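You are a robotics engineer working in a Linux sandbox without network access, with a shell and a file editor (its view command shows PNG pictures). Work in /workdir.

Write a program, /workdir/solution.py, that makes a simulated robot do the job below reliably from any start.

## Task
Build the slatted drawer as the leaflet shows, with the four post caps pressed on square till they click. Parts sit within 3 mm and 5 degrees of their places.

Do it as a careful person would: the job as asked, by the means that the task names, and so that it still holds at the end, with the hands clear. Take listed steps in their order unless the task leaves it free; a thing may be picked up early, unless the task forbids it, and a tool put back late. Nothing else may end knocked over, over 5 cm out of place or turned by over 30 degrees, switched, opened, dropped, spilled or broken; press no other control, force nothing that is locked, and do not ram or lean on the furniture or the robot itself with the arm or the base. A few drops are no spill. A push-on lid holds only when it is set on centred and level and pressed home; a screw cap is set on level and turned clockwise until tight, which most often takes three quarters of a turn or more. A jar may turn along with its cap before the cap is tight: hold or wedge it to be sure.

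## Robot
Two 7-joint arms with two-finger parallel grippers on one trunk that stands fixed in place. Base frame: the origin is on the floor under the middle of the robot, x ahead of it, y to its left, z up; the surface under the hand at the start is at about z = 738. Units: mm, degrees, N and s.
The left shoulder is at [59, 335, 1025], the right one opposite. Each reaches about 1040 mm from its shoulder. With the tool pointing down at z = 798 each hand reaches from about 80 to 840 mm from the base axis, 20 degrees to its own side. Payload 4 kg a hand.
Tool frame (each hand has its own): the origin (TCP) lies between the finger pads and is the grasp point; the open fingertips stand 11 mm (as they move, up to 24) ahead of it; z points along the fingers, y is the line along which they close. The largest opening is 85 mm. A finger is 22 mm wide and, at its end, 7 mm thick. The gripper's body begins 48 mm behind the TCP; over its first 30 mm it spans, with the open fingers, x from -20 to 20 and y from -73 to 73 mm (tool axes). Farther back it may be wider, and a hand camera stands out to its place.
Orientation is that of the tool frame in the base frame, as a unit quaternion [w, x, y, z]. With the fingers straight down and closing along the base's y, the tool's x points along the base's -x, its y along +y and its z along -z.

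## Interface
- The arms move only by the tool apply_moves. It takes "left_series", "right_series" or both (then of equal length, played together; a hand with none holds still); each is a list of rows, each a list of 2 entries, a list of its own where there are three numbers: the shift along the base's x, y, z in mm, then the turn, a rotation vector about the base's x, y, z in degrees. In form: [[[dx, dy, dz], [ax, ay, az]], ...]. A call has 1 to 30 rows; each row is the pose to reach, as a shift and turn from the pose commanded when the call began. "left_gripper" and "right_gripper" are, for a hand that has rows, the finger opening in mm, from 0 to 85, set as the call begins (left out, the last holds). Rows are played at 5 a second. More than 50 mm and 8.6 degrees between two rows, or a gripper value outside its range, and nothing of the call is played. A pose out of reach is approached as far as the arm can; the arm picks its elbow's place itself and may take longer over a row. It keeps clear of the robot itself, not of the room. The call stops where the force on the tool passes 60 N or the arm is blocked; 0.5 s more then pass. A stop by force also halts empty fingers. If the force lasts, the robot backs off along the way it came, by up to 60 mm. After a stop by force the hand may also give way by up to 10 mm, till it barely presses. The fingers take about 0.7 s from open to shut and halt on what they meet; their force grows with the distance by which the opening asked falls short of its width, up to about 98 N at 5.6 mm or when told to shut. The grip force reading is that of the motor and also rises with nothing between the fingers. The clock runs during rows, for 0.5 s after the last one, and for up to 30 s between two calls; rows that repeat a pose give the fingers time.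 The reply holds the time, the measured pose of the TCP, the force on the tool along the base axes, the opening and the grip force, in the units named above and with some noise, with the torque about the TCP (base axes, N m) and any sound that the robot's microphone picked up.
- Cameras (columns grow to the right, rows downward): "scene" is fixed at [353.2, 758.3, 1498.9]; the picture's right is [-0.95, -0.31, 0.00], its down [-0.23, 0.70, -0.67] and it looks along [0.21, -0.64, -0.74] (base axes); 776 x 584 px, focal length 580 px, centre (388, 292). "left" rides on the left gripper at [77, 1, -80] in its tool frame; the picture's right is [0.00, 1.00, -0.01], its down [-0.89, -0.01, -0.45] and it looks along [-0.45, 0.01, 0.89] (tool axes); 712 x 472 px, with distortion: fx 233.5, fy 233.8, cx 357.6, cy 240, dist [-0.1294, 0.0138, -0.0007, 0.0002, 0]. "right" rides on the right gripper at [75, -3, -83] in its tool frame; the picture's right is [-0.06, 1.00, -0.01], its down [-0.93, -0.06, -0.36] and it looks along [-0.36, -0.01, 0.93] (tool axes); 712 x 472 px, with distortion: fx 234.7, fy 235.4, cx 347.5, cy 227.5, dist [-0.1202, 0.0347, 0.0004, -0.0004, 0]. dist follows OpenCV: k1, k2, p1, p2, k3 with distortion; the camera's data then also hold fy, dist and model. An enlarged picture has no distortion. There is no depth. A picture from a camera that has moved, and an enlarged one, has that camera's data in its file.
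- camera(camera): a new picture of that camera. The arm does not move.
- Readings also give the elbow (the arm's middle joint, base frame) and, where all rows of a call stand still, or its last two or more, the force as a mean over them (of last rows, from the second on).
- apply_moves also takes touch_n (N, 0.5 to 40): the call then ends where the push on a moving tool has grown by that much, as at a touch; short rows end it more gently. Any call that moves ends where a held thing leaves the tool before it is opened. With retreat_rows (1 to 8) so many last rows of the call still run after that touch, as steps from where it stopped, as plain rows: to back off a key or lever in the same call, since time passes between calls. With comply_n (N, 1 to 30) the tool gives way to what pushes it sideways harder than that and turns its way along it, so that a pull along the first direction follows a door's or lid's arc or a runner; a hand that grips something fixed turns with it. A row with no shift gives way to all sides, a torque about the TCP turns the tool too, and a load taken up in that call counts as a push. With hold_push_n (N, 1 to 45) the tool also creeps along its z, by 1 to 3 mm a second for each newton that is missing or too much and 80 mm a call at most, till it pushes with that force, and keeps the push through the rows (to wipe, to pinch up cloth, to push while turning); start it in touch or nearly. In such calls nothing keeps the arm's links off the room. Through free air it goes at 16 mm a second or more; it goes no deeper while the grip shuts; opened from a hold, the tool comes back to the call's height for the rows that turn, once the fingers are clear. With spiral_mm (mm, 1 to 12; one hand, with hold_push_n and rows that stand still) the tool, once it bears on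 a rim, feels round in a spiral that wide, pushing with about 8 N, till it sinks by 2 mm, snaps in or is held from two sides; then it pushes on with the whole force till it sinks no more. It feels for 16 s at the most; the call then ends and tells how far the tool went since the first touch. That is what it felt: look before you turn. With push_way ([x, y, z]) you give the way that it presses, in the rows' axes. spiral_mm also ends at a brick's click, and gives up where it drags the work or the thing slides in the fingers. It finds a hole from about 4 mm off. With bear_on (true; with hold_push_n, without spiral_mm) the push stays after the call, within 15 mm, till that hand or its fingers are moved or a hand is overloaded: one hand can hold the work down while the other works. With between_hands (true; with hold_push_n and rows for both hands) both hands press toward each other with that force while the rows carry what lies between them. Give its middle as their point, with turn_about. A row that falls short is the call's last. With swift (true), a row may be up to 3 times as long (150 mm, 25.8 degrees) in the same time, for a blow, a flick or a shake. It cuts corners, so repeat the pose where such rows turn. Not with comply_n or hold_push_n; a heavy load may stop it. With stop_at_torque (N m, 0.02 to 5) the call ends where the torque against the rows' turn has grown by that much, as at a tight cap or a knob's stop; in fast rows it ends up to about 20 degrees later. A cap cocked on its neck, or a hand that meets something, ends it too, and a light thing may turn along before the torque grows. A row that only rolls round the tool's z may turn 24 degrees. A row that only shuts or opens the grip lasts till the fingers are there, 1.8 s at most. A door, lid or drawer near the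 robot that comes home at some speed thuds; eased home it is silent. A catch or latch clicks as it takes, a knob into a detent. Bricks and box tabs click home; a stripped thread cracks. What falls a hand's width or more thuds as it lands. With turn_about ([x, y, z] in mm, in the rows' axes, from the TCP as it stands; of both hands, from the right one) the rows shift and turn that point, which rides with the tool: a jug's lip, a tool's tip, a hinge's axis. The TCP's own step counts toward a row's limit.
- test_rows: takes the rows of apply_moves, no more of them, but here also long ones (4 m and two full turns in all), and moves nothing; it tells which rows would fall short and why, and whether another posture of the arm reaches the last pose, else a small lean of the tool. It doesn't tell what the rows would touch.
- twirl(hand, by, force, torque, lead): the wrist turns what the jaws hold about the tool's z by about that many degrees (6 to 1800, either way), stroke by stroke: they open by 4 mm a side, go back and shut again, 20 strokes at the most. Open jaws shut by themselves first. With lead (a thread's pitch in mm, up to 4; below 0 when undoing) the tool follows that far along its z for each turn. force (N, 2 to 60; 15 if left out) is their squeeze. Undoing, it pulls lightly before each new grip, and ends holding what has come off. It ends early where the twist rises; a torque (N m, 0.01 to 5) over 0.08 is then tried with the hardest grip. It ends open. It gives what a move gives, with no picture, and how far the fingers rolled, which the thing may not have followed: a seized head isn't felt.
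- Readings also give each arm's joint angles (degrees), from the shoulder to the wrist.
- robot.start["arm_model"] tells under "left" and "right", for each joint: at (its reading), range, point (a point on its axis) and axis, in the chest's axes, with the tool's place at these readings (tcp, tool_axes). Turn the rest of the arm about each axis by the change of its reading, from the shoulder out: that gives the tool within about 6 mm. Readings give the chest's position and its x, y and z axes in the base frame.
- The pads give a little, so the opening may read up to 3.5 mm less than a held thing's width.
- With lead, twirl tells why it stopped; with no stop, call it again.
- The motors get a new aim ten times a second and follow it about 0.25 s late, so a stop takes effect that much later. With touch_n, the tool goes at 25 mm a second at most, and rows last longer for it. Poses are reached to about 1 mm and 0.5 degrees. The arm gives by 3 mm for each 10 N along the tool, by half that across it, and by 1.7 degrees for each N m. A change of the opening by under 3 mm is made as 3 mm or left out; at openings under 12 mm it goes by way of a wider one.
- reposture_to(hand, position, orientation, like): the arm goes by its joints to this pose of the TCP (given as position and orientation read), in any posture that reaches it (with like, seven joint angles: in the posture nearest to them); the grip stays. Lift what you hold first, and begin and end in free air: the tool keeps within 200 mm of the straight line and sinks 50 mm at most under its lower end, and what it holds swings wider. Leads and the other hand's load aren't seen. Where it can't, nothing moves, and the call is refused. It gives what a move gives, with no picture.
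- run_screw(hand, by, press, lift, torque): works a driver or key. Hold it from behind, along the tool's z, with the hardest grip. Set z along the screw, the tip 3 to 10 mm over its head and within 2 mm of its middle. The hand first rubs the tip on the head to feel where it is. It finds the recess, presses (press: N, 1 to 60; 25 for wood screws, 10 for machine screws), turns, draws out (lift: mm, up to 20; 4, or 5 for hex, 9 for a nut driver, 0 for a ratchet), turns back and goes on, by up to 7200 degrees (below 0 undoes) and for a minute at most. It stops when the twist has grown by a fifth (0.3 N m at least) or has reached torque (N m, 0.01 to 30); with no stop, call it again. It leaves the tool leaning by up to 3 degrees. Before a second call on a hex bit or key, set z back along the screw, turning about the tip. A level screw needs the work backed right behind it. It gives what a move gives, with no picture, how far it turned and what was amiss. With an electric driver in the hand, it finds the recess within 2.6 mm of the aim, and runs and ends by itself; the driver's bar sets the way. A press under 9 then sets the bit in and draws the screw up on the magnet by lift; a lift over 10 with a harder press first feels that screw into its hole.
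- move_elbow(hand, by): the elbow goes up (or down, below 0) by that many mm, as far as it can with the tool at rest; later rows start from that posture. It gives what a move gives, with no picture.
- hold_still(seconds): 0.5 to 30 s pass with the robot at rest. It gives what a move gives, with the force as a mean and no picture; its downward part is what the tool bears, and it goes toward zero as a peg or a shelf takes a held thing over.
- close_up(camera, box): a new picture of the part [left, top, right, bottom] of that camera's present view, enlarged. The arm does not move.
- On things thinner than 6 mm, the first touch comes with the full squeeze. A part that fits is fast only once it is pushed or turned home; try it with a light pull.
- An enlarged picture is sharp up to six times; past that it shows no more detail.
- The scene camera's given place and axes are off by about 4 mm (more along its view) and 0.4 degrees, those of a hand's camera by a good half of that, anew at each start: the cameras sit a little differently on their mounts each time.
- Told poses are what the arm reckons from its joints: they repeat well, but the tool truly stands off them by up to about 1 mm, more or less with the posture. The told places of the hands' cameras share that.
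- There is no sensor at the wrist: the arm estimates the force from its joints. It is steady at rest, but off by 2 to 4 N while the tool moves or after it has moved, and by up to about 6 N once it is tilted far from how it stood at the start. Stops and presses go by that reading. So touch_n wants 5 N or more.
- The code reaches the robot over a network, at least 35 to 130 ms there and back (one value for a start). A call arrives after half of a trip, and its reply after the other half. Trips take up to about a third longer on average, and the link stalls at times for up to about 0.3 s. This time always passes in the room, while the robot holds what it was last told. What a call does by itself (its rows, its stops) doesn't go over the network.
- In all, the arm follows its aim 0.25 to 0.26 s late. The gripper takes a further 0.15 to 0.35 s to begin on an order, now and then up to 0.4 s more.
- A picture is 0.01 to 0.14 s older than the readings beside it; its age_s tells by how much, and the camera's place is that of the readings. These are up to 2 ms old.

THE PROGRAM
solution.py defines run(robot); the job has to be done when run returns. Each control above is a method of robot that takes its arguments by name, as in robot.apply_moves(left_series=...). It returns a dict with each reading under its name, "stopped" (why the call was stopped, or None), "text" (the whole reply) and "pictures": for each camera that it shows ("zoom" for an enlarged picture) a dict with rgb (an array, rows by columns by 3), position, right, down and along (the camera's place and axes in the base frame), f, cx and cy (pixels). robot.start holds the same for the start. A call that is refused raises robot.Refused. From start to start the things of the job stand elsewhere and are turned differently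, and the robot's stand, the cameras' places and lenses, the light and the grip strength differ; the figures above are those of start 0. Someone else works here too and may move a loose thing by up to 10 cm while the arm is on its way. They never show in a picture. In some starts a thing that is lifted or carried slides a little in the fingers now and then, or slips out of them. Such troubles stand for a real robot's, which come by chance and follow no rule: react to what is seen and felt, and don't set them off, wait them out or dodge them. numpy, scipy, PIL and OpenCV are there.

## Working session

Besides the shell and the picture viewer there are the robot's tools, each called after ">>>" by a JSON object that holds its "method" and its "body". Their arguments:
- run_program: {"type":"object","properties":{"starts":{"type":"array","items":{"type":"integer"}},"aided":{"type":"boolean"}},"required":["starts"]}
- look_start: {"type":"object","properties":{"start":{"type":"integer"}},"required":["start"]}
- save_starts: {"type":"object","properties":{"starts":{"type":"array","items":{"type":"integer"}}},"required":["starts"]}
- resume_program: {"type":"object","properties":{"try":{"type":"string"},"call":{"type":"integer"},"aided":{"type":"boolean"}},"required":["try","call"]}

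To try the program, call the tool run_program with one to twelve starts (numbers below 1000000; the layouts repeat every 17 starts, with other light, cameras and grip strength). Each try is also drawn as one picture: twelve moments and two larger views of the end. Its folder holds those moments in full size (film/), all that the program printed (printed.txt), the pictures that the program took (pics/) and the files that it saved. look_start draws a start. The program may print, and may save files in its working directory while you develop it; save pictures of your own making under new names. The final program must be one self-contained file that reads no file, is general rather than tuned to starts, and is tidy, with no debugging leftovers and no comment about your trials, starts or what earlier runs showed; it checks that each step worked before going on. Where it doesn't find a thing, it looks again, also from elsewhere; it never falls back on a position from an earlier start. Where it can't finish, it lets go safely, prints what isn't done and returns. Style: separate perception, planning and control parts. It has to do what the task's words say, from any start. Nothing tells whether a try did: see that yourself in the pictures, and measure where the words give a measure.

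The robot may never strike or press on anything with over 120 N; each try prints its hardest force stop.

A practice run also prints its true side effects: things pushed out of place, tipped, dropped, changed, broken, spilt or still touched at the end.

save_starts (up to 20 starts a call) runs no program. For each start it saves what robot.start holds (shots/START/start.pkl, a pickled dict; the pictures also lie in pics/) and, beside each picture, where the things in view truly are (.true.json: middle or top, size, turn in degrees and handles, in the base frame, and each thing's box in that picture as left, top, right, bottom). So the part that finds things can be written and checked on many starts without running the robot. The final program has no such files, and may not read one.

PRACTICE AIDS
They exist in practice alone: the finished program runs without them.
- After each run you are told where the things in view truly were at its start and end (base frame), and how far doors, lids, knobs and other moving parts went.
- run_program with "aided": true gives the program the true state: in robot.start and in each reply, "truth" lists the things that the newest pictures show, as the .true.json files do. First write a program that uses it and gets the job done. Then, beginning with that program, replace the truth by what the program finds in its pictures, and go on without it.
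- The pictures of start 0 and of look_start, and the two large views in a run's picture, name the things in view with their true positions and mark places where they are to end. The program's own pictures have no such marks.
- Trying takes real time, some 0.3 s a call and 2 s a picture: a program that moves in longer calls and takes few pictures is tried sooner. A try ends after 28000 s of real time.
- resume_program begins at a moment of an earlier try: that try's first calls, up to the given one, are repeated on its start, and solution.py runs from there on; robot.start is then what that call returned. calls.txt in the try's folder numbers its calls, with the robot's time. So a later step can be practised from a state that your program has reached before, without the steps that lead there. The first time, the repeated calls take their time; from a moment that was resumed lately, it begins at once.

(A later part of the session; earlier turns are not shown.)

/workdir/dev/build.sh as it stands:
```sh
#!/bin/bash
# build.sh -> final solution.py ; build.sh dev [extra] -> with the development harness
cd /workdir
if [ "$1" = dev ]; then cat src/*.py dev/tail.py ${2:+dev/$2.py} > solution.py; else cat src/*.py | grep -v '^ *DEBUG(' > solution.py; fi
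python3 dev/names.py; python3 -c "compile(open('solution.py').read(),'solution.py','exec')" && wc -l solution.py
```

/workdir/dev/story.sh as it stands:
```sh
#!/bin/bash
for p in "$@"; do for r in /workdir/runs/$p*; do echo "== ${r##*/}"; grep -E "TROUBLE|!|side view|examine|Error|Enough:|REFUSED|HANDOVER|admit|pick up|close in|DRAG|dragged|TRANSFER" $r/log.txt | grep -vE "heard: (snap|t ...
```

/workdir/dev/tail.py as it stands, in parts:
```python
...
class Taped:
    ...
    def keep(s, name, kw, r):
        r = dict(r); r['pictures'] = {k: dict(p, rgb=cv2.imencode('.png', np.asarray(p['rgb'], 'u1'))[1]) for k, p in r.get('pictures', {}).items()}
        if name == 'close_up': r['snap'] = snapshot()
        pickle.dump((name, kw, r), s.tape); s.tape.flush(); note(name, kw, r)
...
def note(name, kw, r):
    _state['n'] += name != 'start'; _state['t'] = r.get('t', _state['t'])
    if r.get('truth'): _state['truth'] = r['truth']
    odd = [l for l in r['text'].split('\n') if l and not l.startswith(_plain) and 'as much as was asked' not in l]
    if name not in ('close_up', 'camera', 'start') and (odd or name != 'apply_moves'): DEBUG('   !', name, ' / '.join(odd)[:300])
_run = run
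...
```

```bash
cd /workdir && cat src/e_planning.py; dev/build.sh dev
```

```text
# ======================================================================================
# Planning
# ======================================================================================

ROW_SHIFT, ROW_TURN = 42.0, 7.8     # the longest row in free air
HOVER = 20.0                        # a carried part waits this far over its opening
MEETING_HEIGHT = 270.0              # over the table, where the hands meet
STANDOFF = 70.0                     # a hand nears the other one in a straight line from this far
LOOK = 22.0                         # the fingertips wait this far over a part


class Arm:
    """What one arm can reach, judged in its elbow-up posture."""
    UPPER, FORE, HAND = 420.8, 314.4, 309.5
    FAR, NEAR, ZENITH = 724.0, 275.0, 370.0

    def __init__(self, side, start):
        self.sign = 1 if side == "left" else -1
        self.shoulder = np.add(start["arm_model"][side]["point"][1], start["chest position"])

    def wrist(self, pose):
        return pose[:3, 3] - self.HAND * pose[:3, 2] - self.shoulder

    def posture(self, pose):
        """The seven joint angles."""
        wrist, upper, fore = self.wrist(pose), self.UPPER, self.FORE
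        span = np.clip(norm(wrist), upper - fore + 1, upper + fore - 1)
        rise = np.degrees(np.arccos((upper ** 2 + span ** 2 - fore ** 2) / (2 * upper * span)))
        bend = np.degrees(np.arccos((span ** 2 - upper ** 2 - fore ** 2) / (2 * upper * fore)))
        pitch = angle_between(Z, wrist) - rise
        rest = turn(-(pitch + bend) * Y) @ turn(-heading(wrist) * Z) @ pose[:3, :3]
        return np.array([-self.sign * heading(wrist), pitch, 0, bend, self.sign * heading(rest[:, 2]),
                         angle_between(Z, rest[:, 2]), -self.sign * heading(rest[2])])

    def span(self, height):
        """How near and how far from the shoulder's axis the wrist may be at a height.

        The near limit also keeps the upper arm off the vertical, where the shoulder would flip.
        """
        far, near, zenith = (np.sqrt(max(radius ** 2 - rise ** 2, 0)) for radius, rise in (
            (self.FAR, height), (self.NEAR, height), (self.ZENITH, height - self.UPPER)))
        return max(near, zenith), far

    def clamp(self, pose):
        """The nearest pose at the same height that is in reach."""
        wrist = self.wrist(pose)
        out = wrist * (X + Y)
        return shifted(pose, unit(out) * np.clip(norm(out), *self.span(wrist[2])) - out)

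    def strain(self, pose):
        """A cost that grows toward the arm's limits and is infinite beyond them."""
        wrist = self.wrist(pose)
        near, far = self.span(wrist[2])
        slack = min(norm(wrist[:2]) - near, far - norm(wrist[:2]))
        if slack < 0:
            return np.inf
        swivel, bend, roll = np.abs(self.posture(pose)[4:])
        if swivel > 110 or not 15 < bend < 111 or roll > 152:
            return np.inf
        return 2 * ramp(slack, 25, 0) + 2 * ramp(roll, 110, 152) + 2 * ramp(bend, 30, 15)

    def poses_between(self, start, goal, roll):
        """Closely spaced poses that keep the last joint, now at `roll`, within its range."""
        def coordinates(pose, roll):
            lean, spin = lean_and_spin(pose[:3, :3])
            near = heading(self.wrist(pose)) - self.sign * roll
            return np.array([*pose[:3, 3], *lean, near + wrap(spin - near)])

        a, b = coordinates(start, roll), coordinates(goal, self.posture(goal)[6])
        count = int(max(norm(b[:3] - a[:3]) / 30, norm(b[3:] - a[3:]) / 8)) + 2
        return [tool_pose(c[:3], c[6], c[3:6]) for c in np.linspace(a, b, count)]


class Solid:
    """Boxes, with points along their edges, for measuring clearances."""

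    def __init__(self, boxes):
        self.boxes = boxes
        self.extents = np.array([np.sort(box.corners(), axis=0)[[0, -1]] for box in boxes])
        self.points = np.vstack([box.outline(np.clip(box.half.min() / 2, 4, 12)) for box in boxes])

    @staticmethod
    def hand(gap, held=None):
        """A hand and what it holds, in the tool frame."""
        return Solid(finger_boxes(gap) + HOUSING_BOXES + (held.boxes() if held else []))

    def clearance(self, other, pose, enough=30.0):
        """The least distance, up to `enough`, to `other` placed at `pose`."""
        for solid, points in ((self, carry(pose, other.points)), (other, carry(inverse(pose), self.points))):
            low, high = solid.extents[:, 0] - max(enough, 0), solid.extents[:, 1] + max(enough, 0)
            points = points[np.all((points > low.min(axis=0)) & (points < high.max(axis=0)), axis=1)]
            if len(points):
                near = np.all((points.max(axis=0) > low) & (points.min(axis=0) < high), axis=1)
                enough = min([enough] + [solid.boxes[k].distance(points).min() for k in np.flatnonzero(near)])
        return enough


@cache
def gripping_hand(opening, width):
    """The room that a hand needs to close from `opening` on `width`, in the tool frame."""
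    return Solid(finger_boxes(opening) + finger_boxes(width) + HOUSING_BOXES)


def room_of(bodies, boxes=()):
    return Solid([*boxes, *(box for body in bodies
                            for box in (body.boxes() if body.kind in (POST, LONG, SHORT) else [body.bounds()]))])


def plan_route(arm, start, goal, roll, hull, room, floor):
    """Poses up, across and down again, with `hull` above `floor` and clear of `room`."""
    across = arm.poses_between(start, goal, roll)
    arch = np.sin(np.linspace(0, np.pi, len(across)))
    routes = []
    for rise, pull in ((0, 0), (40, 0), (0, 90), (40, 160), (90, 60), (150, 0), (150, 120)):
        lifts = [max(0, floor + rise - carry(pose, hull.points)[:, 2].min()) for pose in across]
        route = [raised(start, lift) for lift in np.arange(25, lifts[0] - 10, 25)]
        route += [shifted(pose, lift * Z - pull * bow * X) for pose, lift, bow in zip(across, lifts, arch)]
        route += [raised(goal, lift) for lift in np.arange(25, lifts[-1] - 10, 25)[::-1]]
        route = [arm.clamp(pose) for pose in route]
        wanted = min(room.clearance(hull, pose, 25.0) for pose in (start, goal))
        spare = min(room.clearance(hull, pose) for pose in route) - wanted
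        routes.append((spare, route + [goal]))
        if spare > -1:
            break
    return max(routes, key=lambda pair: pair[0])[1]


def pace(path):
    """Rows along a path that start and end gently."""
    steps = [max(np.divide(difference(a, b), (ROW_SHIFT, ROW_TURN))) for a, b in zip(path, path[1:])]
    marks = np.cumsum([0, *steps]) + 1e-6 * np.arange(len(path))
    for count in itertools.count(1):
        speeds = np.minimum(1, 0.35 * np.minimum(np.arange(count) + 1, count - np.arange(count)))
        if speeds.sum() >= marks[-1]:
            break
    places = np.interp(np.cumsum(speeds) / speeds.sum() * marks[-1], marks, np.arange(len(path)))
    return [blend(path[int(at)], path[int(np.ceil(at))], at % 1) for at in places]


@dataclass
class Grip:
    """A way to hold a part: the tool's pose in the part's frame."""
    pose: np.ndarray
    width: float
    opening: float
    cost: float


GRIP_FLOOR = {POST: 66.5, LONG: 22.0, SHORT: 22.0, DIVIDER: 53.0, CAP: 2.5}
GRIP_WIDTH = {POST: 26.0, LONG: 8.0, SHORT: 8.0, DIVIDER: 8.0, CAP: 30.0}
GRIP_OFFSETS = {LONG: (0, 22, -22, 55, -55), SHORT: (0, 22, -22), DIVIDER: (0, 22, -22)}
PAD = 11.0      # half a finger's width


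def grips_on(part):
    """Grips from above, tilted about the line along which the fingers close."""
    width, own = GRIP_WIDTH[part.kind] * part.scale, Solid(part.at(np.eye(4)).boxes())
    housing = Solid(HOUSING_BOXES)
    spins = (0, 180) if part.kind in GRIP_OFFSETS else (0, 90, 180, 270)
    grips = []
    for spin, tilt, offset in itertools.product(spins, range(-40, 41, 10), GRIP_OFFSETS.get(part.kind, (0,))):
        lean = turn(tilt * Y)
        level = GRIP_FLOOR[part.kind] * part.scale + PAD * np.abs(lean[2]).sum()
        pose = (upright(0, 0, level, spin) @ frame(offset * part.scale * X, lean @ FINGERS_DOWN)
                @ frame((PAD - fingertip(width)) * Z))
        if own.clearance(housing, pose) > 5:
            grips.append(Grip(pose, width, width + (14 if width < 15 else 18), abs(offset) / 8 + (tilt / 12) ** 2))
    return grips


def grips_round(part):
    """Grips from all sides, for a part that lies anyhow."""
    core, own, axes = part.at(np.eye(4)).core(), Solid(part.at(np.eye(4)).boxes()), np.eye(3)
    housing, grips = Solid(HOUSING_BOXES), []
    for closing, approach, along in itertools.permutations(range(3)):
        overhang = 4.5 if (part.kind, closing, along) == (DIVIDER, 2, 0) else 0     # keeps off the tab
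        width, extent, slack = 2 * core.half[closing], 2 * core.half[approach], core.half[along] + overhang - PAD
        fingers, count = Solid(finger_boxes(width + 2)), int(slack / 16)
        depths = {min(extent - 2.2, 2 * PAD), np.clip(extent - 2.2, 1.4 * PAD, 2 * PAD)} if width < 81 else ()
        for depth, way, spin, tilt, step in itertools.product(
                depths, (1, -1), (1, -1), range(-45, 46, 15), range(-count, count + 1)):
            y, z, lean = spin * axes[closing], way * axes[approach], turn(tilt * Y)
            offset = step * slack / max(count, 1)
            inward = depth - extent / 2 - PAD * np.abs(lean[2]).sum()
            pads = frame(offset * axes[along] + inward * z, np.column_stack([np.cross(y, z), y, z]) @ lean)
            pose = core.pose @ pads @ frame((PAD - fingertip(width)) * Z)
            if own.clearance(fingers, pose, 1) > 0 and own.clearance(housing, pose, 6) > 5:
                cost = abs(offset) / 25 + (tilt / min(depth, 15)) ** 2 + 15 / depth
                grips.append(Grip(pose, width, min(width + 11, 85), cost))
    return sorted(grips, key=lambda grip: grip.cost)


def clear_height(spot):
    """How far over `spot` a part is free of it."""
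    return HOVER + (spot.depth * spot.base.scale if spot and spot.base else 0)


@dataclass
class Transfer:
    hand: object    # None where the part already stands as it should
    part: Body
    grip: Grip
    spot: Spot
    seat: Spot      # the seat that this fills; None for a stopover
    cost: float


def cheapest(transfers):
    """The cheapest of the transfers that can be made, or None."""
    return min((way for way in transfers if np.isfinite(way.cost)), key=lambda way: way.cost, default=None)


class Planner:
    """Chooses hands, grips and, where no grip serves at both ends, a place to regrip."""
    REGRIP_COST = 10.0

    def __init__(self, scene, hands, kind, grips=None):
        self.scene, self.hands = scene, hands
        self.grips = grips or grips_on(Body(kind, np.eye(4), scene.scale))
        self.rooms, self.crowdings, self.tables = {}, {}, {}

    def crowding(self, pose, grip, part):
        """A cost that grows as the hand that grips a part at `pose` nears things other than `part`."""
        tool, hull = pose @ grip.pose, gripping_hand(grip.opening, grip.width)
        key = (tuple(np.round(tool[:3], 2).flat), part)
        if key not in self.crowdings:
            if part not in self.rooms:
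                self.rooms[part] = room_of(self.scene.apart_from([part]))
            clear = self.rooms[part].clearance(hull, tool)
            low = carry(tool, hull.points)[:, 2].min() - min(self.scene.table, pose[2, 3])
            self.crowdings[key] = 12 / clear if clear > 2 and low > 0.5 else np.inf
        return self.crowdings[key]

    def wariness(self, tool):
        """A cost for doing again what went wrong before."""
        return 2.5 * sum(max(difference(tool, other)) < 25 for other in self.scene.mishaps)

    def strains(self, pose, lift):
        """For each hand and grip, the cost of holding a part at `pose` and `lift` higher."""
        return np.array([[grip.cost + max(hand.arm.strain(raised(pose @ grip.pose, up)) for up in (0, lift))
                          for grip in self.grips] for hand in self.hands])

    def costs(self, pose, lift, part):
        key = (pose.tobytes(), lift, part)
        if key not in self.tables:
            table = self.strains(pose, lift)
            for k in np.flatnonzero(np.isfinite(table).any(axis=0)):
                table[:, k] += self.crowding(pose, self.grips[k], part) + self.wariness(pose @ self.grips[k].pose)
            self.tables[key] = table
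        return self.tables[key]

    def pick_costs(self, part):
        if part not in self.scene.bodies:
            return np.zeros(1)
        return self.costs(part.pose, max(clear_height(part.spot), 55), part)

    def put_costs(self, part, spot):
        close = part in self.scene.bodies and norm(part.pose[:3, 3] - spot.pose[:3, 3]) < 150
        return self.costs(spot.pose, max(clear_height(spot), 45), part if close else None)

    def transfer(self, part, spot, seat=None, rest=0.0):
        costs = self.pick_costs(part) + self.put_costs(part, spot) + rest
        hand, grip = np.unravel_index(np.argmin(costs), costs.shape)
        return Transfer(self.hands[hand], part, self.grips[grip], spot, seat, costs.min())

    def first_transfer(self, part, seat, regrip=True):
        """The first transfer on the cheapest way of `part` to `seat`."""
        goals = seat.turns(part.shape.symmetry)
        for goal in goals:
            if part.base is seat.base and max(difference(goal.pose, part.pose)) < 8:
                return Transfer(None, part, None, goal, seat, 0.0)
        ways = [self.transfer(part, goal, seat) for goal in goals]
        if regrip and min(way.cost for way in ways) > self.REGRIP_COST + self.pick_costs(part).min():
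            ends = np.min([self.put_costs(part, goal) for goal in goals], axis=0)
            for stop in self.scene.stopovers(seat):
                onward = (self.put_costs(part, stop) + ends).min() + self.REGRIP_COST
                ways.append(self.transfer(part, stop, None, onward))
        return min(ways, key=lambda way: way.cost)

    def next_transfers(self, parts, seats):
        """Shares `parts` out among `seats`; returns the first transfers that can be made now."""
        chosen = []
        for regrip in (False, True) if parts else ():
            ways = [[self.first_transfer(part, seat, regrip) for seat in seats] for part in parts]
            pairs = linear_sum_assignment([[min(way.cost, 1e3) ** 2 for way in row] for row in ways])
            chosen = [ways[i][k] for i, k in zip(*pairs)]
            if max(way.cost for way in chosen) < 1.5 * self.REGRIP_COST:
                break
        return [way for way in chosen
                if np.isfinite(way.cost) and self.scene.occupant(way.spot) in (None, way.part)]

    def put_by(self, part):
        """The easiest way of a part to a place where it can wait, if there is any."""
        return cheapest(self.transfer(part, spot) for spot in self.scene.stores(part.kind, part.middle()))


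def way_out_for(cap, scene, hands):
    """A transfer to more room for a cap that the drawer's walls would hem in; None if it can stay."""
    if scene.bottom.bounds().distance(cap.middle()) > 70:
        return None
    now, later = Planner(scene, hands, CAP), Planner(scene.finished(), hands, CAP)
    costs = {spot: later.put_costs(cap, spot).min() for spot in scene.stores(CAP, cap.middle())}
    return cheapest(now.transfer(cap, spot, None, cost)
                    for spot, cost in costs.items() if cost + 3 < later.pick_costs(cap).min())


def meeting(arms, tools, table):
    """Where in mid-air a part lets two arms take their `tools` poses, given in its frame.

    Returns the strain and the part's pose. The hands come down from both sides in a V.
    """
    down = unit(sum(tool[:3, 2] for tool in tools))
    aside = unit(sum(-arm.sign * tool[:3, 2] for arm, tool in zip(arms, tools)))
    centred = frame(rotation=np.array([np.cross(down, aside), aside, -down])) @ frame(-tools[0][:3, 3])
    options = []
    for x, pitch, yaw in itertools.product((520, 440, 600), (-15, 0, -35), (0, 25, -25)):
        pose = frame((x, 0, table + MEETING_HEIGHT), turn(yaw * Z) @ turn(pitch * Y)) @ centred
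        strain = sum(arm.strain(pose @ tool) for arm, tool in zip(arms, tools))
        if np.isfinite(strain):
            strain += sum(arm.strain(backed(pose @ tool, STANDOFF)) for arm, tool in zip(arms, tools))
        options.append((strain, pose))
        if strain < 0.5:
            break
    return min(options, key=lambda option: option[0])


class Relay:
    """Plans how a part goes from hand to hand until it is held so that it can be put in."""

    def __init__(self, scene, hands, part, seats):
        self.scene, self.hands, self.part = scene, hands, part
        self.grips = grips_round(part)
        planner = Planner(scene, hands, part.kind)
        stops = scene.stopovers(seats[0]) if seats else scene.stores(part.kind, part.middle())
        goals = [goal for seat in seats for goal in seat.turns(part.shape.symmetry)]
        costs = np.min([np.full((len(hands), len(planner.grips)), np.inf),
                        *(planner.put_costs(part, goal) for goal in goals),
                        *(planner.put_costs(part, stop) + planner.REGRIP_COST for stop in stops)], axis=0)
        tops = part.at(np.eye(4)).ways_up()
        self.last_grips = {hand: [replace(planner.grips[k], pose=top.pose @ planner.grips[k].pose)
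                                  for k in np.argsort(row)[:30] if np.isfinite(row[k]) for top in tops]
                           for hand, row in zip(hands, costs)}

    def meet(self, giver, hold, taker, grip):
        """The part's pose in which `taker` can take it with `grip`, if there is any."""
        hulls = [gripping_hand(each.opening, each.width) for each in (hold, grip)]
        if (55 < angle_between(hold.pose[:3, 2], grip.pose[:3, 2]) < 175
                and hulls[0].clearance(hulls[1], inverse(hold.pose) @ grip.pose, 4) > 2.5):
            strain, pose = meeting([giver.arm, taker.arm], [hold.pose, grip.pose], self.scene.table)
            if np.isfinite(strain):
                return pose
        return None

    def hand_over(self, giver, hold, legs):
        """The other hand's grip and the part's pose for the first of so many hand-overs, or None."""
        taker = self.hands[giver is self.hands[0]]
        for grip in self.last_grips[taker] if legs == 1 else self.grips[:40]:
            pose = self.meet(giver, hold, taker, grip)
            if pose is not None and (legs == 1 or self.hand_over(taker, grip, legs - 1)):
                return grip, pose
        return None

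    def pick_up(self):
        """The hand and the grip with which to take the part from where it lies, or None."""
        options = []
        for hand in self.hands:
            for grips, counts in ((self.last_grips[hand], (0,)), (self.grips, (1, 2))):
                costs = Planner(self.scene, [hand], self.part.kind, grips).pick_costs(self.part)[0]
                options += [(cost + 8 * legs, legs, hand, grip)
                            for cost, grip in zip(costs, grips) if np.isfinite(cost) for legs in counts]
        for cost, legs, hand, grip in sorted(options, key=lambda option: option[0])[:40]:
            if not legs or self.hand_over(hand, grip, legs):
                DEBUG("  pick up", self.part.kind, hand.side, round(cost - 8 * legs, 1), "legs", legs, "width", round(grip.width), "lean", round(angle_between((self.part.pose @ grip.pose)[:3, 2], -Z)), len(options) // 2)
                return hand, grip
        return None


def side_views(board, pads):
    """Tool poses, in a held board's frame, from which a camera looks along the closing line of the `pads`."""
    middle = inverse(board.pose) @ frame(board.middle(), pads[:3, :3])
    return [middle @ frame(rotation=turn(face * X) @ turn(spin * Z)) @ frame((-36, 0, -150))
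            for face in (90, -90) for spin in (0, 180)]


def free_slides(scene, part, ways, most):
    """The shortest paths, of up to `most` strides along `ways`, on which a fallen part meets nothing."""
    room, lying, middle = room_of(scene.apart_from([part])), room_of([part]), part.middle()
    squeeze = min(room.clearance(lying, frame(3 * Z)) - 2.5, 1)
    margin = min(within(scene.outline, middle), 80)
    paths, tried = [[np.zeros(3)]], {(0, 0, 0)}
    for path in paths:
        for shift in path[-1] + 15 * ways if len(path) <= most else ():
            if (tuple(np.round(shift)) not in tried and within(scene.outline, middle + shift) >= margin
                    and room.clearance(lying, frame(shift + 3 * Z), 2) > squeeze):
                paths.append(path + [shift])
            tried.add(tuple(np.round(shift)))
    return paths[1:]


def ways_into_the_open(scene, arms, part):
    """Where fingertips can bear on a fallen part, each with a slide that gives it room; the best first."""
    box, up = part.bounds(), part.uppermost()
    middle, end = part.middle(), box.half.max() * box.pose[:3, np.argmax(box.half)]
    ways = turn(np.outer((0, 180, 90, 270), Z)) @ unit(end * (X + Y) + 1e-3 * X)
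    if angle_between(up, Z) > 35 or part.foot() > scene.table + 4:
        # Fingers on its top would slip, or drag what it lies on: a short push frees one end instead.
        return [(middle - np.sign(end @ path[1]) * end - 1.6 * PAD * unit(path[1]), path)
                for path in free_slides(scene, part, ways[:2], 4)[::-1]]
    flat, options = part.levelled(), []
    room, laid = room_of(scene.apart_from([part])), room_of([flat])
    for path in free_slides(scene, part, ways, 24):
        clear = room.clearance(laid, frame(path[-1] + (scene.table - flat.foot()) * Z), 40)
        reach = min(norm((middle + path[-1] - arm.shoulder)[:2]) for arm in arms)
        if clear > 2:
            options.append((len(path) + 250 / clear + ((reach - 440) / 100) ** 4, path))
    top = middle + (flat.top() - flat.foot()) / 2 * up
    return [(top, path) for _, path in sorted(options, key=lambda option: option[0])[:20]]


def fingertip_path(scene, hands, part, place, shifts):
    """The hand and its poses for setting shut fingertips at a `place` on `part` and moving them, or None."""
    room, options = room_of(scene.apart_from([part])), []
    leans = [np.zeros(3)] + [angle * turn(way * Z) @ X for angle in (14, 28) for way in range(0, 360, 45)]
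    for hand, spin, lean in itertools.product(hands, range(0, 360, 30), leans):
        pose = backed(tool_pose(place, yaw_of(part.pose) + spin, lean), fingertip(0))
        path = [shifted(pose, shift) for shift in shifts]
        options.append((norm(lean) / 5 + max(map(hand.arm.strain, [raised(pose, 40), *path[::-3]])), hand, path))
    for cost, hand, path in sorted(options, key=lambda option: option[0]):
        if np.isfinite(cost) and all(room.clearance(gripping_hand(0, 0), pose, 4) > 3 for pose in path):
            return hand, path
    return None


def plan_drag(scene, hands, part):
    ways = ways_into_the_open(scene, [hand.arm for hand in hands], part)
    return next(filter(None, (fingertip_path(scene, hands, part, *way) for way in ways)), None)


def slide_motions(rack, distance, yaw):
    """The steps of an arc square to a rack's slots, the only way that a part in it can lead it."""
    shares = np.linspace(0, 1, int(max(abs(distance) / 5, abs(yaw) / 2)) + 2)[1:]
    halves = [upright(0, 0, 0, share * yaw / 2) for share in shares]
    return [rack.pose @ half @ frame(share * distance * Y) @ half @ inverse(rack.pose)
            for share, half in zip(shares, halves)]


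def slide_nearer(scene, hands, farthest):
    """The slide that brings a rack's `farthest` part within reach; no steps if it can stay."""
    group, planner = scene.group(farthest), Planner(scene, hands, farthest.kind)
    rack, room, load = group[0], room_of(scene.apart_from(group)), room_of(group)
    best, best_cost = [], planner.strains(farthest.pose, 55).min() - 7
    for distance, yaw in itertools.product(range(0, 140, 10), sorted(range(-32, 33, 8), key=abs)):
        motions = slide_motions(rack, -distance * np.sign(rack.pose[0, 1]), yaw)
        cost = distance / 60 + abs(yaw) / 12
        if cost < best_cost:
            cost += planner.strains(motions[-1] @ farthest.pose, 55).min()
        if cost < best_cost and min(room.clearance(load, motion) for motion in motions[::-3]) > 5:
            best, best_cost = motions, cost
    return best


def slide_back(scene, rack, home):
    """The slide of a rack toward `home`, as far as its way is free; no steps if it is as good as there."""
    group, yaw = scene.group(rack), wrap(yaw_of(home) - yaw_of(rack.pose), 180)
    room, load = room_of(scene.apart_from(group)), room_of(group)
    distance = carry(inverse(rack.pose @ upright(0, 0, 0, yaw / 2)), home[:3, 3])[1]
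    motions = list(itertools.takewhile(lambda motion: room.clearance(load, motion) > 2,
                                       slide_motions(rack, distance, yaw)))
    return motions if len(motions) > 3 else []
2730 solution.py
```

>>> {"method": "run_program", "body": {"starts": [1001], "aided": true}}

```text
start 1001: the program ran to its end; ended at 1171 s after 548 calls; force stops 0; side effects: none; picture: runs/039_start1001/film.png
truly, at the start (base frame, mm): drawer bottom middle [596.0, -92.0, 745.0], turned -2.0 degrees; corner post middle [555.0, -307.0, 801.0], turned -93.0 degrees; corner post middle [552.0, -368.0, 801.0], turned -93.0 degrees; corner post middle [549.0, -429.0, 801.0], turned -3.0 degrees; corner post middle [546.0, -491.0, 801.0], turned 88.0 degrees; long slat middle [504.0, 216.0, 772.0], turned 66.0 degrees; long slat middle [537.0, 201.0, 772.0], turned 66.0 degrees; long slat middle [570.0, 187.0, 772.0], turned 66.0 degrees; long slat middle [603.0, 173.0, 772.0], turned 66.0 degrees; short slat middle [645.0, 107.0, 772.0], turned 82.0 degrees; short slat middle [680.0, 101.0, 772.0], turned 82.0 degrees; short slat middle [716.0, 96.0, 772.0], turned 82.0 degrees; short slat middle [751.0, 91.0, 772.0], turned 82.0 degrees; divider middle [787.0, 86.0, 799.0], turned 82.0 degrees; post cap middle [736.0, -411.0, 743.0], turned -162.0 degrees; post cap middle [544.0, -573.0, 743.0], turned 56.0 degrees
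truly, at the end (base frame, mm): drawer bottom middle [596.0, -91.0, 745.0], turned -2.0 degrees; corner post middle [477.0, -11.0, 799.0], turned -92.0 degrees; corner post middle [721.0, -22.0, 799.0], turned 177.0 degrees; corner post middle [715.0, -170.0, 799.0], turned 88.0 degrees; corner post middle [471.0, -160.0, 799.0], turned -2.0 degrees; long slat middle [593.0, -165.0, 778.0], turned -2.0 degrees; long slat middle [600.0, -17.0, 778.0], turned 178.0 degrees; long slat middle [600.0, -16.0, 826.0], turned 177.0 degrees; long slat middle [593.0, -165.0, 826.0], turned 178.0 degrees; short slat middle [718.0, -96.0, 778.0], turned 87.0 degrees; short slat middle [474.0, -86.0, 778.0], turned 88.0 degrees; short slat middle [475.0, -85.0, 826.0], turned 88.0 degrees; short slat middle [718.0, -96.0, 826.0], turned 88.0 degrees; divider middle [596.0, -91.0, 788.0], turned 88.0 degrees; post cap middle [715.0, -170.0, 858.0], turned 178.0 degrees; post cap middle [477.0, -11.0, 858.0], turned 178.0 degrees
The drawer is built, and all four caps have clicked.
```

```bash
cd /workdir && cat dev/tail.py | cut -c1-220; sed -n 35,110p runs/038_start1001/calls.txt | tr '\n' ';' | sed 's/apply_moves/m/g; s/close_up/c/g'; N=50 dev/story.sh 039
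```

```text
# ---------------- development harness ----------------
import pickle, time, traceback, os
_state = dict(t=0, n=0, truth=[], pic=0)
_log = None
def DEBUG(*a):
    print('%3d %6.1f' % (_state['n'], _state['t']), *a, file=_log, flush=True)
def TWIST(T): return '[%.1f %.1f %.1f | %.1f %.1f %.1f]' % (*T[:3, 3], *turn_vector(T[:3, :3]))
def MOTION(M, body): return TWIST(frame(carry(M, body.middle()) - body.middle(), M[:3, :3]))
def CHECK(body, axes=np.eye(4)):
    T = [t for t in _state['truth'] if t['name'] == body.kind]
    if T:
        t = min(T, key=lambda t: norm(body.middle() - t['centre']))
        if norm(body.middle() - t['centre']) < 28:
            return 'err(%.1f %.1f %.1f, %.1f tilt %s)' % (*(body.middle() - t['centre']) @ axes[:3, :3], wrap(yaw_of(body.pose) - t['yaw'], body.shape.symmetry), t['tilt'])
    return 'at(%.0f %.0f %.0f, %.0f)' % (*body.middle(), yaw_of(body.pose))
def VERDICT():
    T = _state['truth']; b = [t for t in T if t['name'] == BOTTOM]
    if not b: return 'no truth'
    b = b[0]; sc = sum(b['size'][:2]) / 430
    B = Body(BOTTOM, upright(*b['centre'][:2], b['centre'][2] + 9 * sc, b['yaw']), sc); out = []
    seats = [s for step in building_steps(B) for s in step]
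    for t in T:
        if t['name'] in KIT:
            m = min((Body(s.kind, s.pose, sc) for s in seats if s.kind == t['name']), key=lambda m: norm(m.middle() - t['centre']))
            out.append((round(norm(m.middle() - t['centre']), 1), round(abs(wrap(yaw_of(m.pose) - t['yaw'], m.shape.symmetry))), t['tilt'], t['name']))
    return 'n=%d worst shift %s yaw %s tilt %s' % (len(out), *[' '.join(map(str, (max(out, key=lambda o: o[k])[k], max(out, key=lambda o: o[k])[3]))) for k in range(3)])
def TRUESCALE(): return ['true %.4f %s' % (sum(t['size'][:2]) / 430, t['foot_top_z']) for t in _state['truth'] if t['name'] == BOTTOM]
def SHOW(*a): return ''
_plain = ('left_', 'right_', 'chest', 't:', 'left joints allow', 'right joints allow')
class Taped:
    def __init__(s, robot):
        s.robot = robot; s.start = robot.start; s.Refused = robot.Refused; s.tape = open('tape.pkl', 'wb'); s.keep('start', {}, robot.start)
    def keep(s, name, kw, r):
        r = dict(r); r['pictures'] = {k: dict(p, rgb=cv2.imencode('.png', np.asarray(p['rgb'], 'u1'))[1]) for k, p in r.get('pictures', {}).items()}
        if name == 'close_up': r['snap'] = snapshot()
        pickle.dump((name, kw, r), s.tape); s.tape.flush(); note(name, kw, r)
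    def __getattr__(s, name):
        def call(**kw):
            try: r = getattr(s.robot, name)(**kw)
            except s.Refused as e:
                DEBUG('REFUSED', name, e); pickle.dump((name, kw, str(e)), s.tape); raise
            s.keep(name, kw, r); return r
        return call
def snapshot():
    import sys
    f = sys._getframe(); names = []; B = None; loc = {}
    while f:
        if isinstance(f.f_locals.get('self'), Builder):
            B = f.f_locals['self']; names.append(f.f_code.co_name)
            for k in ('part', 'spot'):
                if k in f.f_locals: loc.setdefault(k, f.f_locals[k])
        f = f.f_back
    if B is None: return None
    S = B.scene; ix = lambda b: S.bodies.index(b) if b in S.bodies else None
    sp = lambda s: s and (s.kind, ix(s.base), s.local.copy(), s.depth)
    return dict(where=names, table=S.table, scale=S.scale, outline=S.outline, part=ix(loc.get('part')), spot=sp(loc.get('spot')),
                bodies=[(b.kind, b.pose.copy(), b.scale, sp(b.spot), b in S.built.values()) for b in S.bodies],
                hands={h.side: (h.mount.correction.copy(), h.load and (h.load.kind, h.load.pose.copy()), h.pose, h.gap) for h in B.hands}, gains={h.side: h.mount.gains for h in B.hands})
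def note(name, kw, r):
    _state['n'] += name != 'start'; _state['t'] = r.get('t', _state['t'])
    if r.get('truth'): _state['truth'] = r['truth']
    odd = [l for l in r['text'].split('\n') if l and not l.startswith(_plain) and 'as much as was asked' not in l]
    if name not in ('close_up', 'camera', 'start') and (odd or name != 'apply_moves'): DEBUG('   !', name, ' / '.join(odd)[:300])
_run = run
def run(robot):
    global _log
    _log = open('log.txt', 'w'); c0 = time.process_time()
    try: _run(Taped(robot))
    except Exception: DEBUG(traceback.format_exc()); print(traceback.format_exc()[-300:])
    DEBUG('END cpu', round(time.process_time() - c0), VERDICT())
35 48.2 s m;36 48.4 s c;37 56.3 s m;38 56.4 s c;39 59.1 s m;40 59.3 s c;41 63.0 s m;42 63.1 s c;43 67.8 s m;44 68.0 s c;45 74.2 s m;46 78.7 s m;47 78.9 s c;48 81.6 s m;49 81.7 s c;50 85.4 s m;51 85.5 s c;52 90.2 s m;53 90.4 s c;54 94.5 s m;55 94.7 s c;56 98.9 s m;57 100.4 s m;58 122.1 s m;59 124.8 s m;60 125.0 s c;61 126.5 s m;62 129.4 s m;63 131.2 s m;64 133.7 s m;65 138.4 s m;66 138.6 s c;67 143.3 s m;68 145.4 s m;69 145.5 s c;70 147.7 s m;71 147.8 s c;72 149.9 s m;73 150.0 s c;74 152.1 s m;75 152.2 s c;76 154.3 s m;77 154.5 s c;78 156.6 s m;79 156.8 s c;80 158.8 s m;81 159.0 s c;82 161.1 s m;83 161.2 s c;84 163.5 s m;85 165.5 s m;86 165.7 s c;87 167.8 s m;88 167.9 s c;89 170.0 s m;90 170.3 s c;91 172.5 s m;92 172.6 s c;93 174.7 s m;94 174.9 s c;95 177.0 s m;96 177.1 s c;97 179.2 s m;98 179.4 s c;99 181.6 s m;100 181.7 s c;101 188.9 s m;102 189.0 s c;103 190.1 s m;104 192.5 s m;105 193.9 s m;106 197.9 s m;107 199.8 s m;108 201.6 s m;109 203.0 s m;110 203.2 s c;== 039_start1001
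 57  100.7 TRANSFER corner post right tilt 10 cost 2.5 seat [-116.  -71.    0.]
 65  137.7    ! apply_moves heard: thud / stopped in row 16 (right hand): the held thing left the tool
 66  139.1 TROUBLE a corner post slipped out of the right hand
109  218.8   admit corner post 0.87 90 err(-0.3 0.0 0.2, -162.6 tilt 90)
109  218.8   pick up corner post right 2.9 legs 1 width 27 lean 0 54
114  235.3   close in corner post 0.98 [-0.4 -0.4 0.9 | -0.6 -0.2 -0.0] err(-0.5 -0.5 0.7, 163.6 tilt 90) 
118  243.0 HANDOVER corner post right [531. -23. 963.] 90
124  257.9   close in corner post 0.84 [-1.8 -0.7 1.6 | -0.1 0.2 1.6] err(-0.0 0.1 0.9, 74.0 tilt 47) 
129  267.5 TRANSFER corner post left tilt 0 cost 0.4 seat [116. -71.   0.]
138  288.3 TRANSFER corner post right tilt -10 cost 4.4 seat [-116.  -71.    0.]
156  332.3 TRANSFER corner post left tilt 0 cost 0.8 seat [116. -71.   0.]
170  362.5 TRANSFER corner post right tilt 0 cost 0.8 seat [116.  71.   0.]
185  393.6 TRANSFER corner post right tilt 0 cost 0.8 seat [-116.   71.    0.]
226  486.9 TRANSFER short slat right tilt 10 cost 5.5 seat [-116.    0.    0.]
241  523.7 TRANSFER long slat right tilt 10 cost 3.7 seat [ 0. 71.  0.]
255  555.6 TRANSFER short slat left tilt 0 cost 2.6 seat [116.   0.   0.]
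270  590.9 TRANSFER long slat left tilt 0 cost 2.4 seat [  0. -71.   0.]
301  662.1 TRANSFER divider left tilt 20 cost 6.4 stopover [ 0. 68. 28.]
315  693.4 TRANSFER short slat left tilt 0 cost 15.3 stopover [116.   0.  45.]
328  719.3 TRANSFER short slat left tilt 40 cost 26.1 seat [-116.    0.   45.]
341  746.2 TRANSFER long slat left tilt 10 cost 5.0 seat [ 0. 71. 45.]
354  773.9 TRANSFER long slat left tilt 0 cost 2.3 seat [  0. -71.  45.]
367  802.3 TRANSFER short slat None tilt None cost 0.0 seat [116.   0.  45.]
384  840.8 TRANSFER divider left tilt 10 cost 2.2 seat [0. 0. 0.]
416  915.1 TRANSFER post cap right tilt 10 cost 6.3 seat [-116.  -71.   91.]
418  923.3 TROUBLE a post cap is not where it was seen
460  993.7   admit post cap 0.98 0 err(0.9 0.1 0.1, 0.1 tilt 0)
460  993.7 TRANSFER post cap right tilt -10 cost 8.1 seat [-116.  -71.   91.]
478 1031.7 TRANSFER post cap right tilt 0 cost 4.4 seat [-116.   71.   91.]
495 1063.1 TRANSFER post cap right tilt 0 cost 4.0 seat [116.  71.  91.]
512 1089.8 TRANSFER post cap right tilt 0 cost 4.0 seat [116. -71.  91.]
```

```bash
cd /workdir && cat src/d_scene.py | grep -v '^ *DEBUG('
```

```text
# ---- Keeping track of the scene ------------------------------------------------------

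def stands_in(part, spot):
    offset = carry(inverse(spot.pose), part.pose[:3, 3])
    return part.tilt() < 5 and np.all(np.abs(offset) < (40 if part.kind in BOARDS else 8, 8, 20))


def spot_of(part, fixture):
    """The slot of `fixture` in which `part` stands, if any."""
    return next((spot for spot in slots_of(fixture, part.kind) if stands_in(part, spot)), None)


class Scene:
    """What is known of the table and of the things on it."""

    def __init__(self):
        self.bodies, self.built = [], {}
        self.bottom, self.scale = None, 1.0
        self.table, self.outline = 738.0, None
        self.mishaps = []       # the tool's poses at both ends of the transfers that went wrong

    def set_bottom(self, bottom):
        self.bodies = [bottom] + [body for body in self.bodies if body is not self.bottom]
        self.bottom, self.table, self.scale = bottom, bottom.foot(), bottom.scale

    def loose(self, kind):
        """The things of a kind that stand as the kit is laid out, or that wait in the drawer."""
        return [body for body in self.apart_from([*self.built.values(), *self.strays()]) if body.kind == kind]

    def strays(self):
        """The parts that lie where they fell."""
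        return [part for part in self.bodies if part.kind in KIT and not part.base
                and (part.kind != CAP or part.tilt() > 3 or part.foot() > self.table + 3)]

    def group(self, body):
        """What `body` stands in, followed by all that stands in that."""
        base = body.base or body
        return [base] + [other for other in self.bodies if other.base is base]

    def apart_from(self, bodies):
        return [body for body in self.bodies if body not in bodies]

    def move(self, bodies, motion):
        for body in bodies:
            body.pose = motion @ body.pose

    def in_sight(self, part, eye):
        """Whether most of a part can be seen from `eye`."""
        points = part.bounds().outline(8)
        hidden = [box.hides(eye, points) for other in self.apart_from(self.group(part)) for box in other.boxes()]
        return np.any(hidden, axis=0).mean() < 0.4

    def finished(self):
        """The scene with the whole drawer standing in it."""
        scene = copy(self)
        scene.bodies = self.bodies + [Body(seat.kind, seat.pose, self.scale, seat) for seat in self.seats()]
        return scene

    def calibrate(self, views, mounts, top):
        """Fits the cameras' mounts and the kit's size to the bottom, whose `top` was felt.

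        Each view alone puts the bottom somewhere; the mounts' shifts and the size that
        reconcile these places are the start for a fit to all views at once.
        """
        count = 4 + 3 * len(mounts)
        rows = [np.eye(count)[2:3] * 3, np.eye(count)[3:] / 4]
        values, yaws = [[3 * top], np.zeros(count - 3)], []
        showing = [view for view in views if view.shows(self.bottom.bounds().outline(20), []).mean() > 0.55]
        for view in showing:
            alone = fit([self.bottom], [view], (9, 9, 9, 0.1, 0.1, 1), (12, 12, 15, 0, 0, 0))
            seen = alone.motion @ self.bottom.pose
            if alone.support > 0.6:
                rows.append(np.column_stack([np.eye(3), view.pose[:3, 3] - seen[:3, 3],
                                             *[-view.pose[:3, :3] * (view.mount is m) for m in mounts]]))
                values.append(seen[:3, 3])
                yaws.append(wrap(yaw_of(seen) - yaw_of(self.bottom.pose)))
        if len(yaws) < max(4, 0.85 * len(showing)):
            return False
        rows, values, weights = np.vstack(rows), np.concatenate(values), 1.0
        for _ in range(6):
            answer = np.linalg.lstsq((rows.T * weights).T, values * weights)[0]
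            weights = 1 / np.sqrt(1 + ((rows @ answer - values) / 2) ** 2)
        for mount, shift in zip(mounts, answer[4:].reshape(-1, 3)):
            mount.correction = mount.correction @ frame(shift)
        guess = Body(BOTTOM, upright(*answer[:2], top, yaw_of(self.bottom.pose) + np.median(yaws)),
                     self.scale * (1 + answer[3]))
        fine = fit([guess], views, (5, 5, 0.3, 0, 0, 2), growth=0.03, mounts=mounts)
        for mount, correction in fine.corrections.items():
            mount.correction = correction
        self.set_bottom(Body(BOTTOM, fine.motion @ guess.pose, guess.scale * fine.growth))
        return fine.support > 0.6

    def track(self, body, views, screens=()):
        """Follows a small shift of the group that `body` belongs to. False if it isn't there."""
        group = self.group(body)
        self.move(group, frame((self.table - group[0].foot()) * Z))
        result = fit_resting(group, views, [*self.apart_from(group), *screens], 6, 3 if group[1:] else 6)
        if result.sound:
            self.move(group, result.motion)
        return result.sound

    def track_led(self, rack, handle, views):
        """Finds a rack that was slid by `handle`, and that may have strayed along that part's slot."""
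        rest = [body for body in self.group(rack) if body is not handle]
        result = fit(rest, views, (12, 2, 0.7, 0.1, 0.1, 3), (24, 2, 0, 0, 0, 3), self.apart_from(rest))
        if result.sound:
            self.move(rest, result.motion)
        return result.sound

    def pinpoint(self, part, views):
        """Fits a standing part closely. False if it isn't there."""
        others = self.apart_from([part])
        if part.kind in BOARDS:
            result = fit_lengthwise(part, views, (7, 1.5, 0, 0, 0, 3), (7, 1.5, 0, 0, 0, 1.5), others)
        else:
            result = fit([part], views, (1.5, 1.5, 0, 0, 0, 3), (1.5, 1.5, 0, 0, 0, 6), others)
        if result.sound:
            self.move([part], result.motion)
        return result.sound

    def confirm(self, part, views):
        """Whether a part is seen to stand where it is thought to."""
        result = fit([part], views, (0.7, 0.7, 1, 0.4, 0.4, 0.4), None, self.apart_from([part]))
        shift, angle = difference(result.motion @ part.bounds().pose, part.bounds().pose)
        return result.support > 0.48 and shift < (5.5 if result.support > 0.75 else 3.2) and angle < 4

    def grooves_agree(self, part, views):
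        """Whether a post's grooves face as was thought; if not, its pose is put right and it isn't built."""
        if part.kind != POST:
            return True
        yaw, margin = groove_turn(part, views, self.apart_from([part]))
        if yaw and margin > 0.22:
            part.pose = part.pose @ upright(0, 0, 0, yaw)
            self.unbuild([part])
            return False
        return True

    def unbuild(self, parts):
        self.built = {seat: part for seat, part in self.built.items() if part not in parts}

    def forget(self, bodies):
        self.bodies = self.apart_from(bodies)
        self.unbuild(bodies)

    def review(self, views):
        """Follows what has shifted a little, and forgets what is no longer where it was."""
        self.forget(self.strays())
        if not self.track(self.bottom, views):
            self.follow_bottom(views)
        for base in [body for body in self.bodies if not body.base and body.kind not in (BOTTOM, LEAFLET)]:
            if not self.track(base, views):
                self.forget(self.group(base))
        self.forget([part for part in self.bodies if part.base and not self.confirm(part, views)])

    def follow_bottom(self, views):
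        """Finds the bottom anew after it was moved, with all that stands in it."""
        seen = find_bottom(views, self, 0.7, 0)
        if seen:
            yaw = wrap(yaw_of(seen.pose) - yaw_of(self.bottom.pose), 180) + yaw_of(self.bottom.pose)
            self.move(self.group(self.bottom), upright(*seen.pose[:3, 3], yaw) @ inverse(self.bottom.pose))

    def take_stock(self, views, held=()):
        """Searches `views` for the posts and boards that are neither known nor `held`, and for their fixtures."""
        for kind in FIXTURE_FOR:
            self.search(kind, views, held)
        for post in self.strays():
            if post.kind == POST:
                post.pose = post.pose @ upright(0, 0, 0, groove_turn(post, views, self.apart_from([post]))[0])
        for kind in (HOLDER, LONG_RACK, SHORT_RACK):
            parts = [body for body in self.bodies if FIXTURE_FOR.get(body.kind) == kind and not body.base]
            if parts and not self.loose(kind):
                self.bodies += filter(None, [self.find_fixture(kind, parts, views)])
            for part, fixture in itertools.product(parts, self.loose(kind)):
                part.spot = spot_of(part, fixture)
            self.forget([part for part in parts if not part.base])

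    def find_caps(self, views):
        self.search(CAP, views, ())
        for cap in self.loose(CAP):
            cap.pose = right_way_round(cap, views, ()).pose

    def missing(self, kind, held=()):
        return KIT[kind] - sum(body.kind == kind for body in (*self.bodies, *held))

    def search(self, kind, views, held):
        if missing := self.missing(kind, held):
            model = Body(kind, upright(0, 0, self.table + REST_HEIGHT[kind] * self.scale), self.scale)
            self.bodies += find(model, views, self.bodies, missing, self.outline)

    def suspects(self, kind, views, hints=()):
        """What may be a missing part. A cap has no long edges, so its footprints are looked for too."""
        model = Body(kind, np.eye(4), self.scale)
        if kind == CAP and not hints:
            ways = [way.at(shifted(way.pose, [*-way.middle()[:2], self.table - way.foot()]))
                    for way in (model, model.turned(90 * X))]
            hints = [cap for way in ways for cap in find(way, views, self.bodies, 1, self.outline)]
        return find_strays(model, views, self, hints)

    def admit(self, part, views):
        """Takes a suspect on as a known part, if close `views` bear it out."""
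        part, support = laid_level(right_way_round(part, views, self.bodies), views, self.bodies, self.table)
        if support > 0.75:
            for spot in self.vacant(self.seats(part.kind) + self.slots(part.kind)):
                if stands_in(part, spot) and abs(part.pose[2, 3] - spot.pose[2, 3]) < 5:
                    part.spot = spot
            self.bodies.append(part)
        return support > 0.75

    def find_fixture(self, kind, parts, views):
        """Finds the holder or rack in which most of `parts` stand."""
        model, guesses = Body(kind, np.eye(4), self.scale), []
        for part in parts:
            yaws = [yaw_of(part.pose)]
            if kind == HOLDER:
                yaws = [heading(other.middle() - part.middle()) for other in parts if other is not part]
                yaws = yaws or [yaw_of(part.pose) + a + b for a in (0, 90) for b in (-6, 0, 6)]
            for yaw, slot in itertools.product(yaws, slots_of(model, part.kind)):
                guess = model.at(upright(*part.pose[:2, 3], self.table, yaw) @ upright(*-slot.pose[:2, 3], 0))
                filled = sum(spot_of(other, guess) is not None for other in parts)
                if all(norm(guess.middle() - old.middle()) > 6 or abs(wrap(yaw - yaw_of(old.pose), 180)) > 3
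                       for _, old in guesses):
                    guesses.append((filled, guess))
        most, best, best_score = max(filled for filled, _ in guesses), None, 0.8
        doubt = (2, 5, 0, 0, 0, 3) if kind == HOLDER else (6, 0, 0, 0, 0, 1)
        for guess in [guess for filled, guess in guesses if filled == most]:
            for along in (0,) if kind == HOLDER else (0, -11, 11, -22, 22):
                fixture = guess.at(guess.pose @ frame(along * X))
                result = fit([fixture], views, doubt, doubt, self.bodies)
                if result.support + result.firmness > best_score:
                    best, best_score = fixture.at(result.motion @ fixture.pose), result.support + result.firmness
        return best

    def occupant(self, spot):
        return next((part for part in self.bodies if part.kind in KIT and stands_in(part, spot)), None)

    def vacant(self, spots):
        return [spot for spot in spots if not self.occupant(spot)]

    def free_places(self, near, radius, count):
        """Places on the table, between the known things and `radius` clear of them."""
        outline = cv2.convexHull(np.float32([body.pose[:2, 3] for body in self.bodies]))
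        grid = np.array([(x, y, self.table + 10) for x in range(260, 720, 20) for y in range(-500, 520, 20)
                         if cv2.pointPolygonTest(outline, (x, y), False) >= 0]).reshape(-1, 3)
        clear = np.min([body.bounds().distance(grid) for body in self.bodies], axis=0)
        places = []
        for place in sorted(grid[clear > radius], key=lambda place: norm(place[:2] - near[:2])):
            if len(places) < count and all(norm(place - other) > 80 for other in places):
                places.append(place)
        return [place[:2] for place in places]

    def seats(self, kind=None):
        return [seat for step in building_steps(self.bottom) for seat in step if kind in (None, seat.kind)]

    def slots(self, kind):
        return [slot for fixture in self.loose(FIXTURE_FOR.get(kind)) for slot in slots_of(fixture, kind)]

    def stores(self, kind, near):
        """Where a part can be put by: in its fixture or, for a cap, on the table `near` a place."""
        if kind == CAP:
            return [spot for place in self.free_places(near, 45, 4)
                    for spot in Spot(CAP, None, upright(*place, self.table), 0).turns(45)]
        return [spot for slot in self.vacant(self.slots(kind)) for spot in slot.turns(90 if kind == POST else 180)]

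    def stopovers(self, seat):
        """Where a part on its way to `seat` can be set down and gripped anew."""
        spots = self.stores(seat.kind, np.array([450, seat.pose[1, 3] / 2]))
        alike = [spot for spot in self.seats(seat.kind) if spot.depth == seat.depth and seat.kind != CAP]
        return spots + [spot for other in self.vacant(alike)
                        for spot in other.turns(90 if seat.kind == POST else 180)]
```

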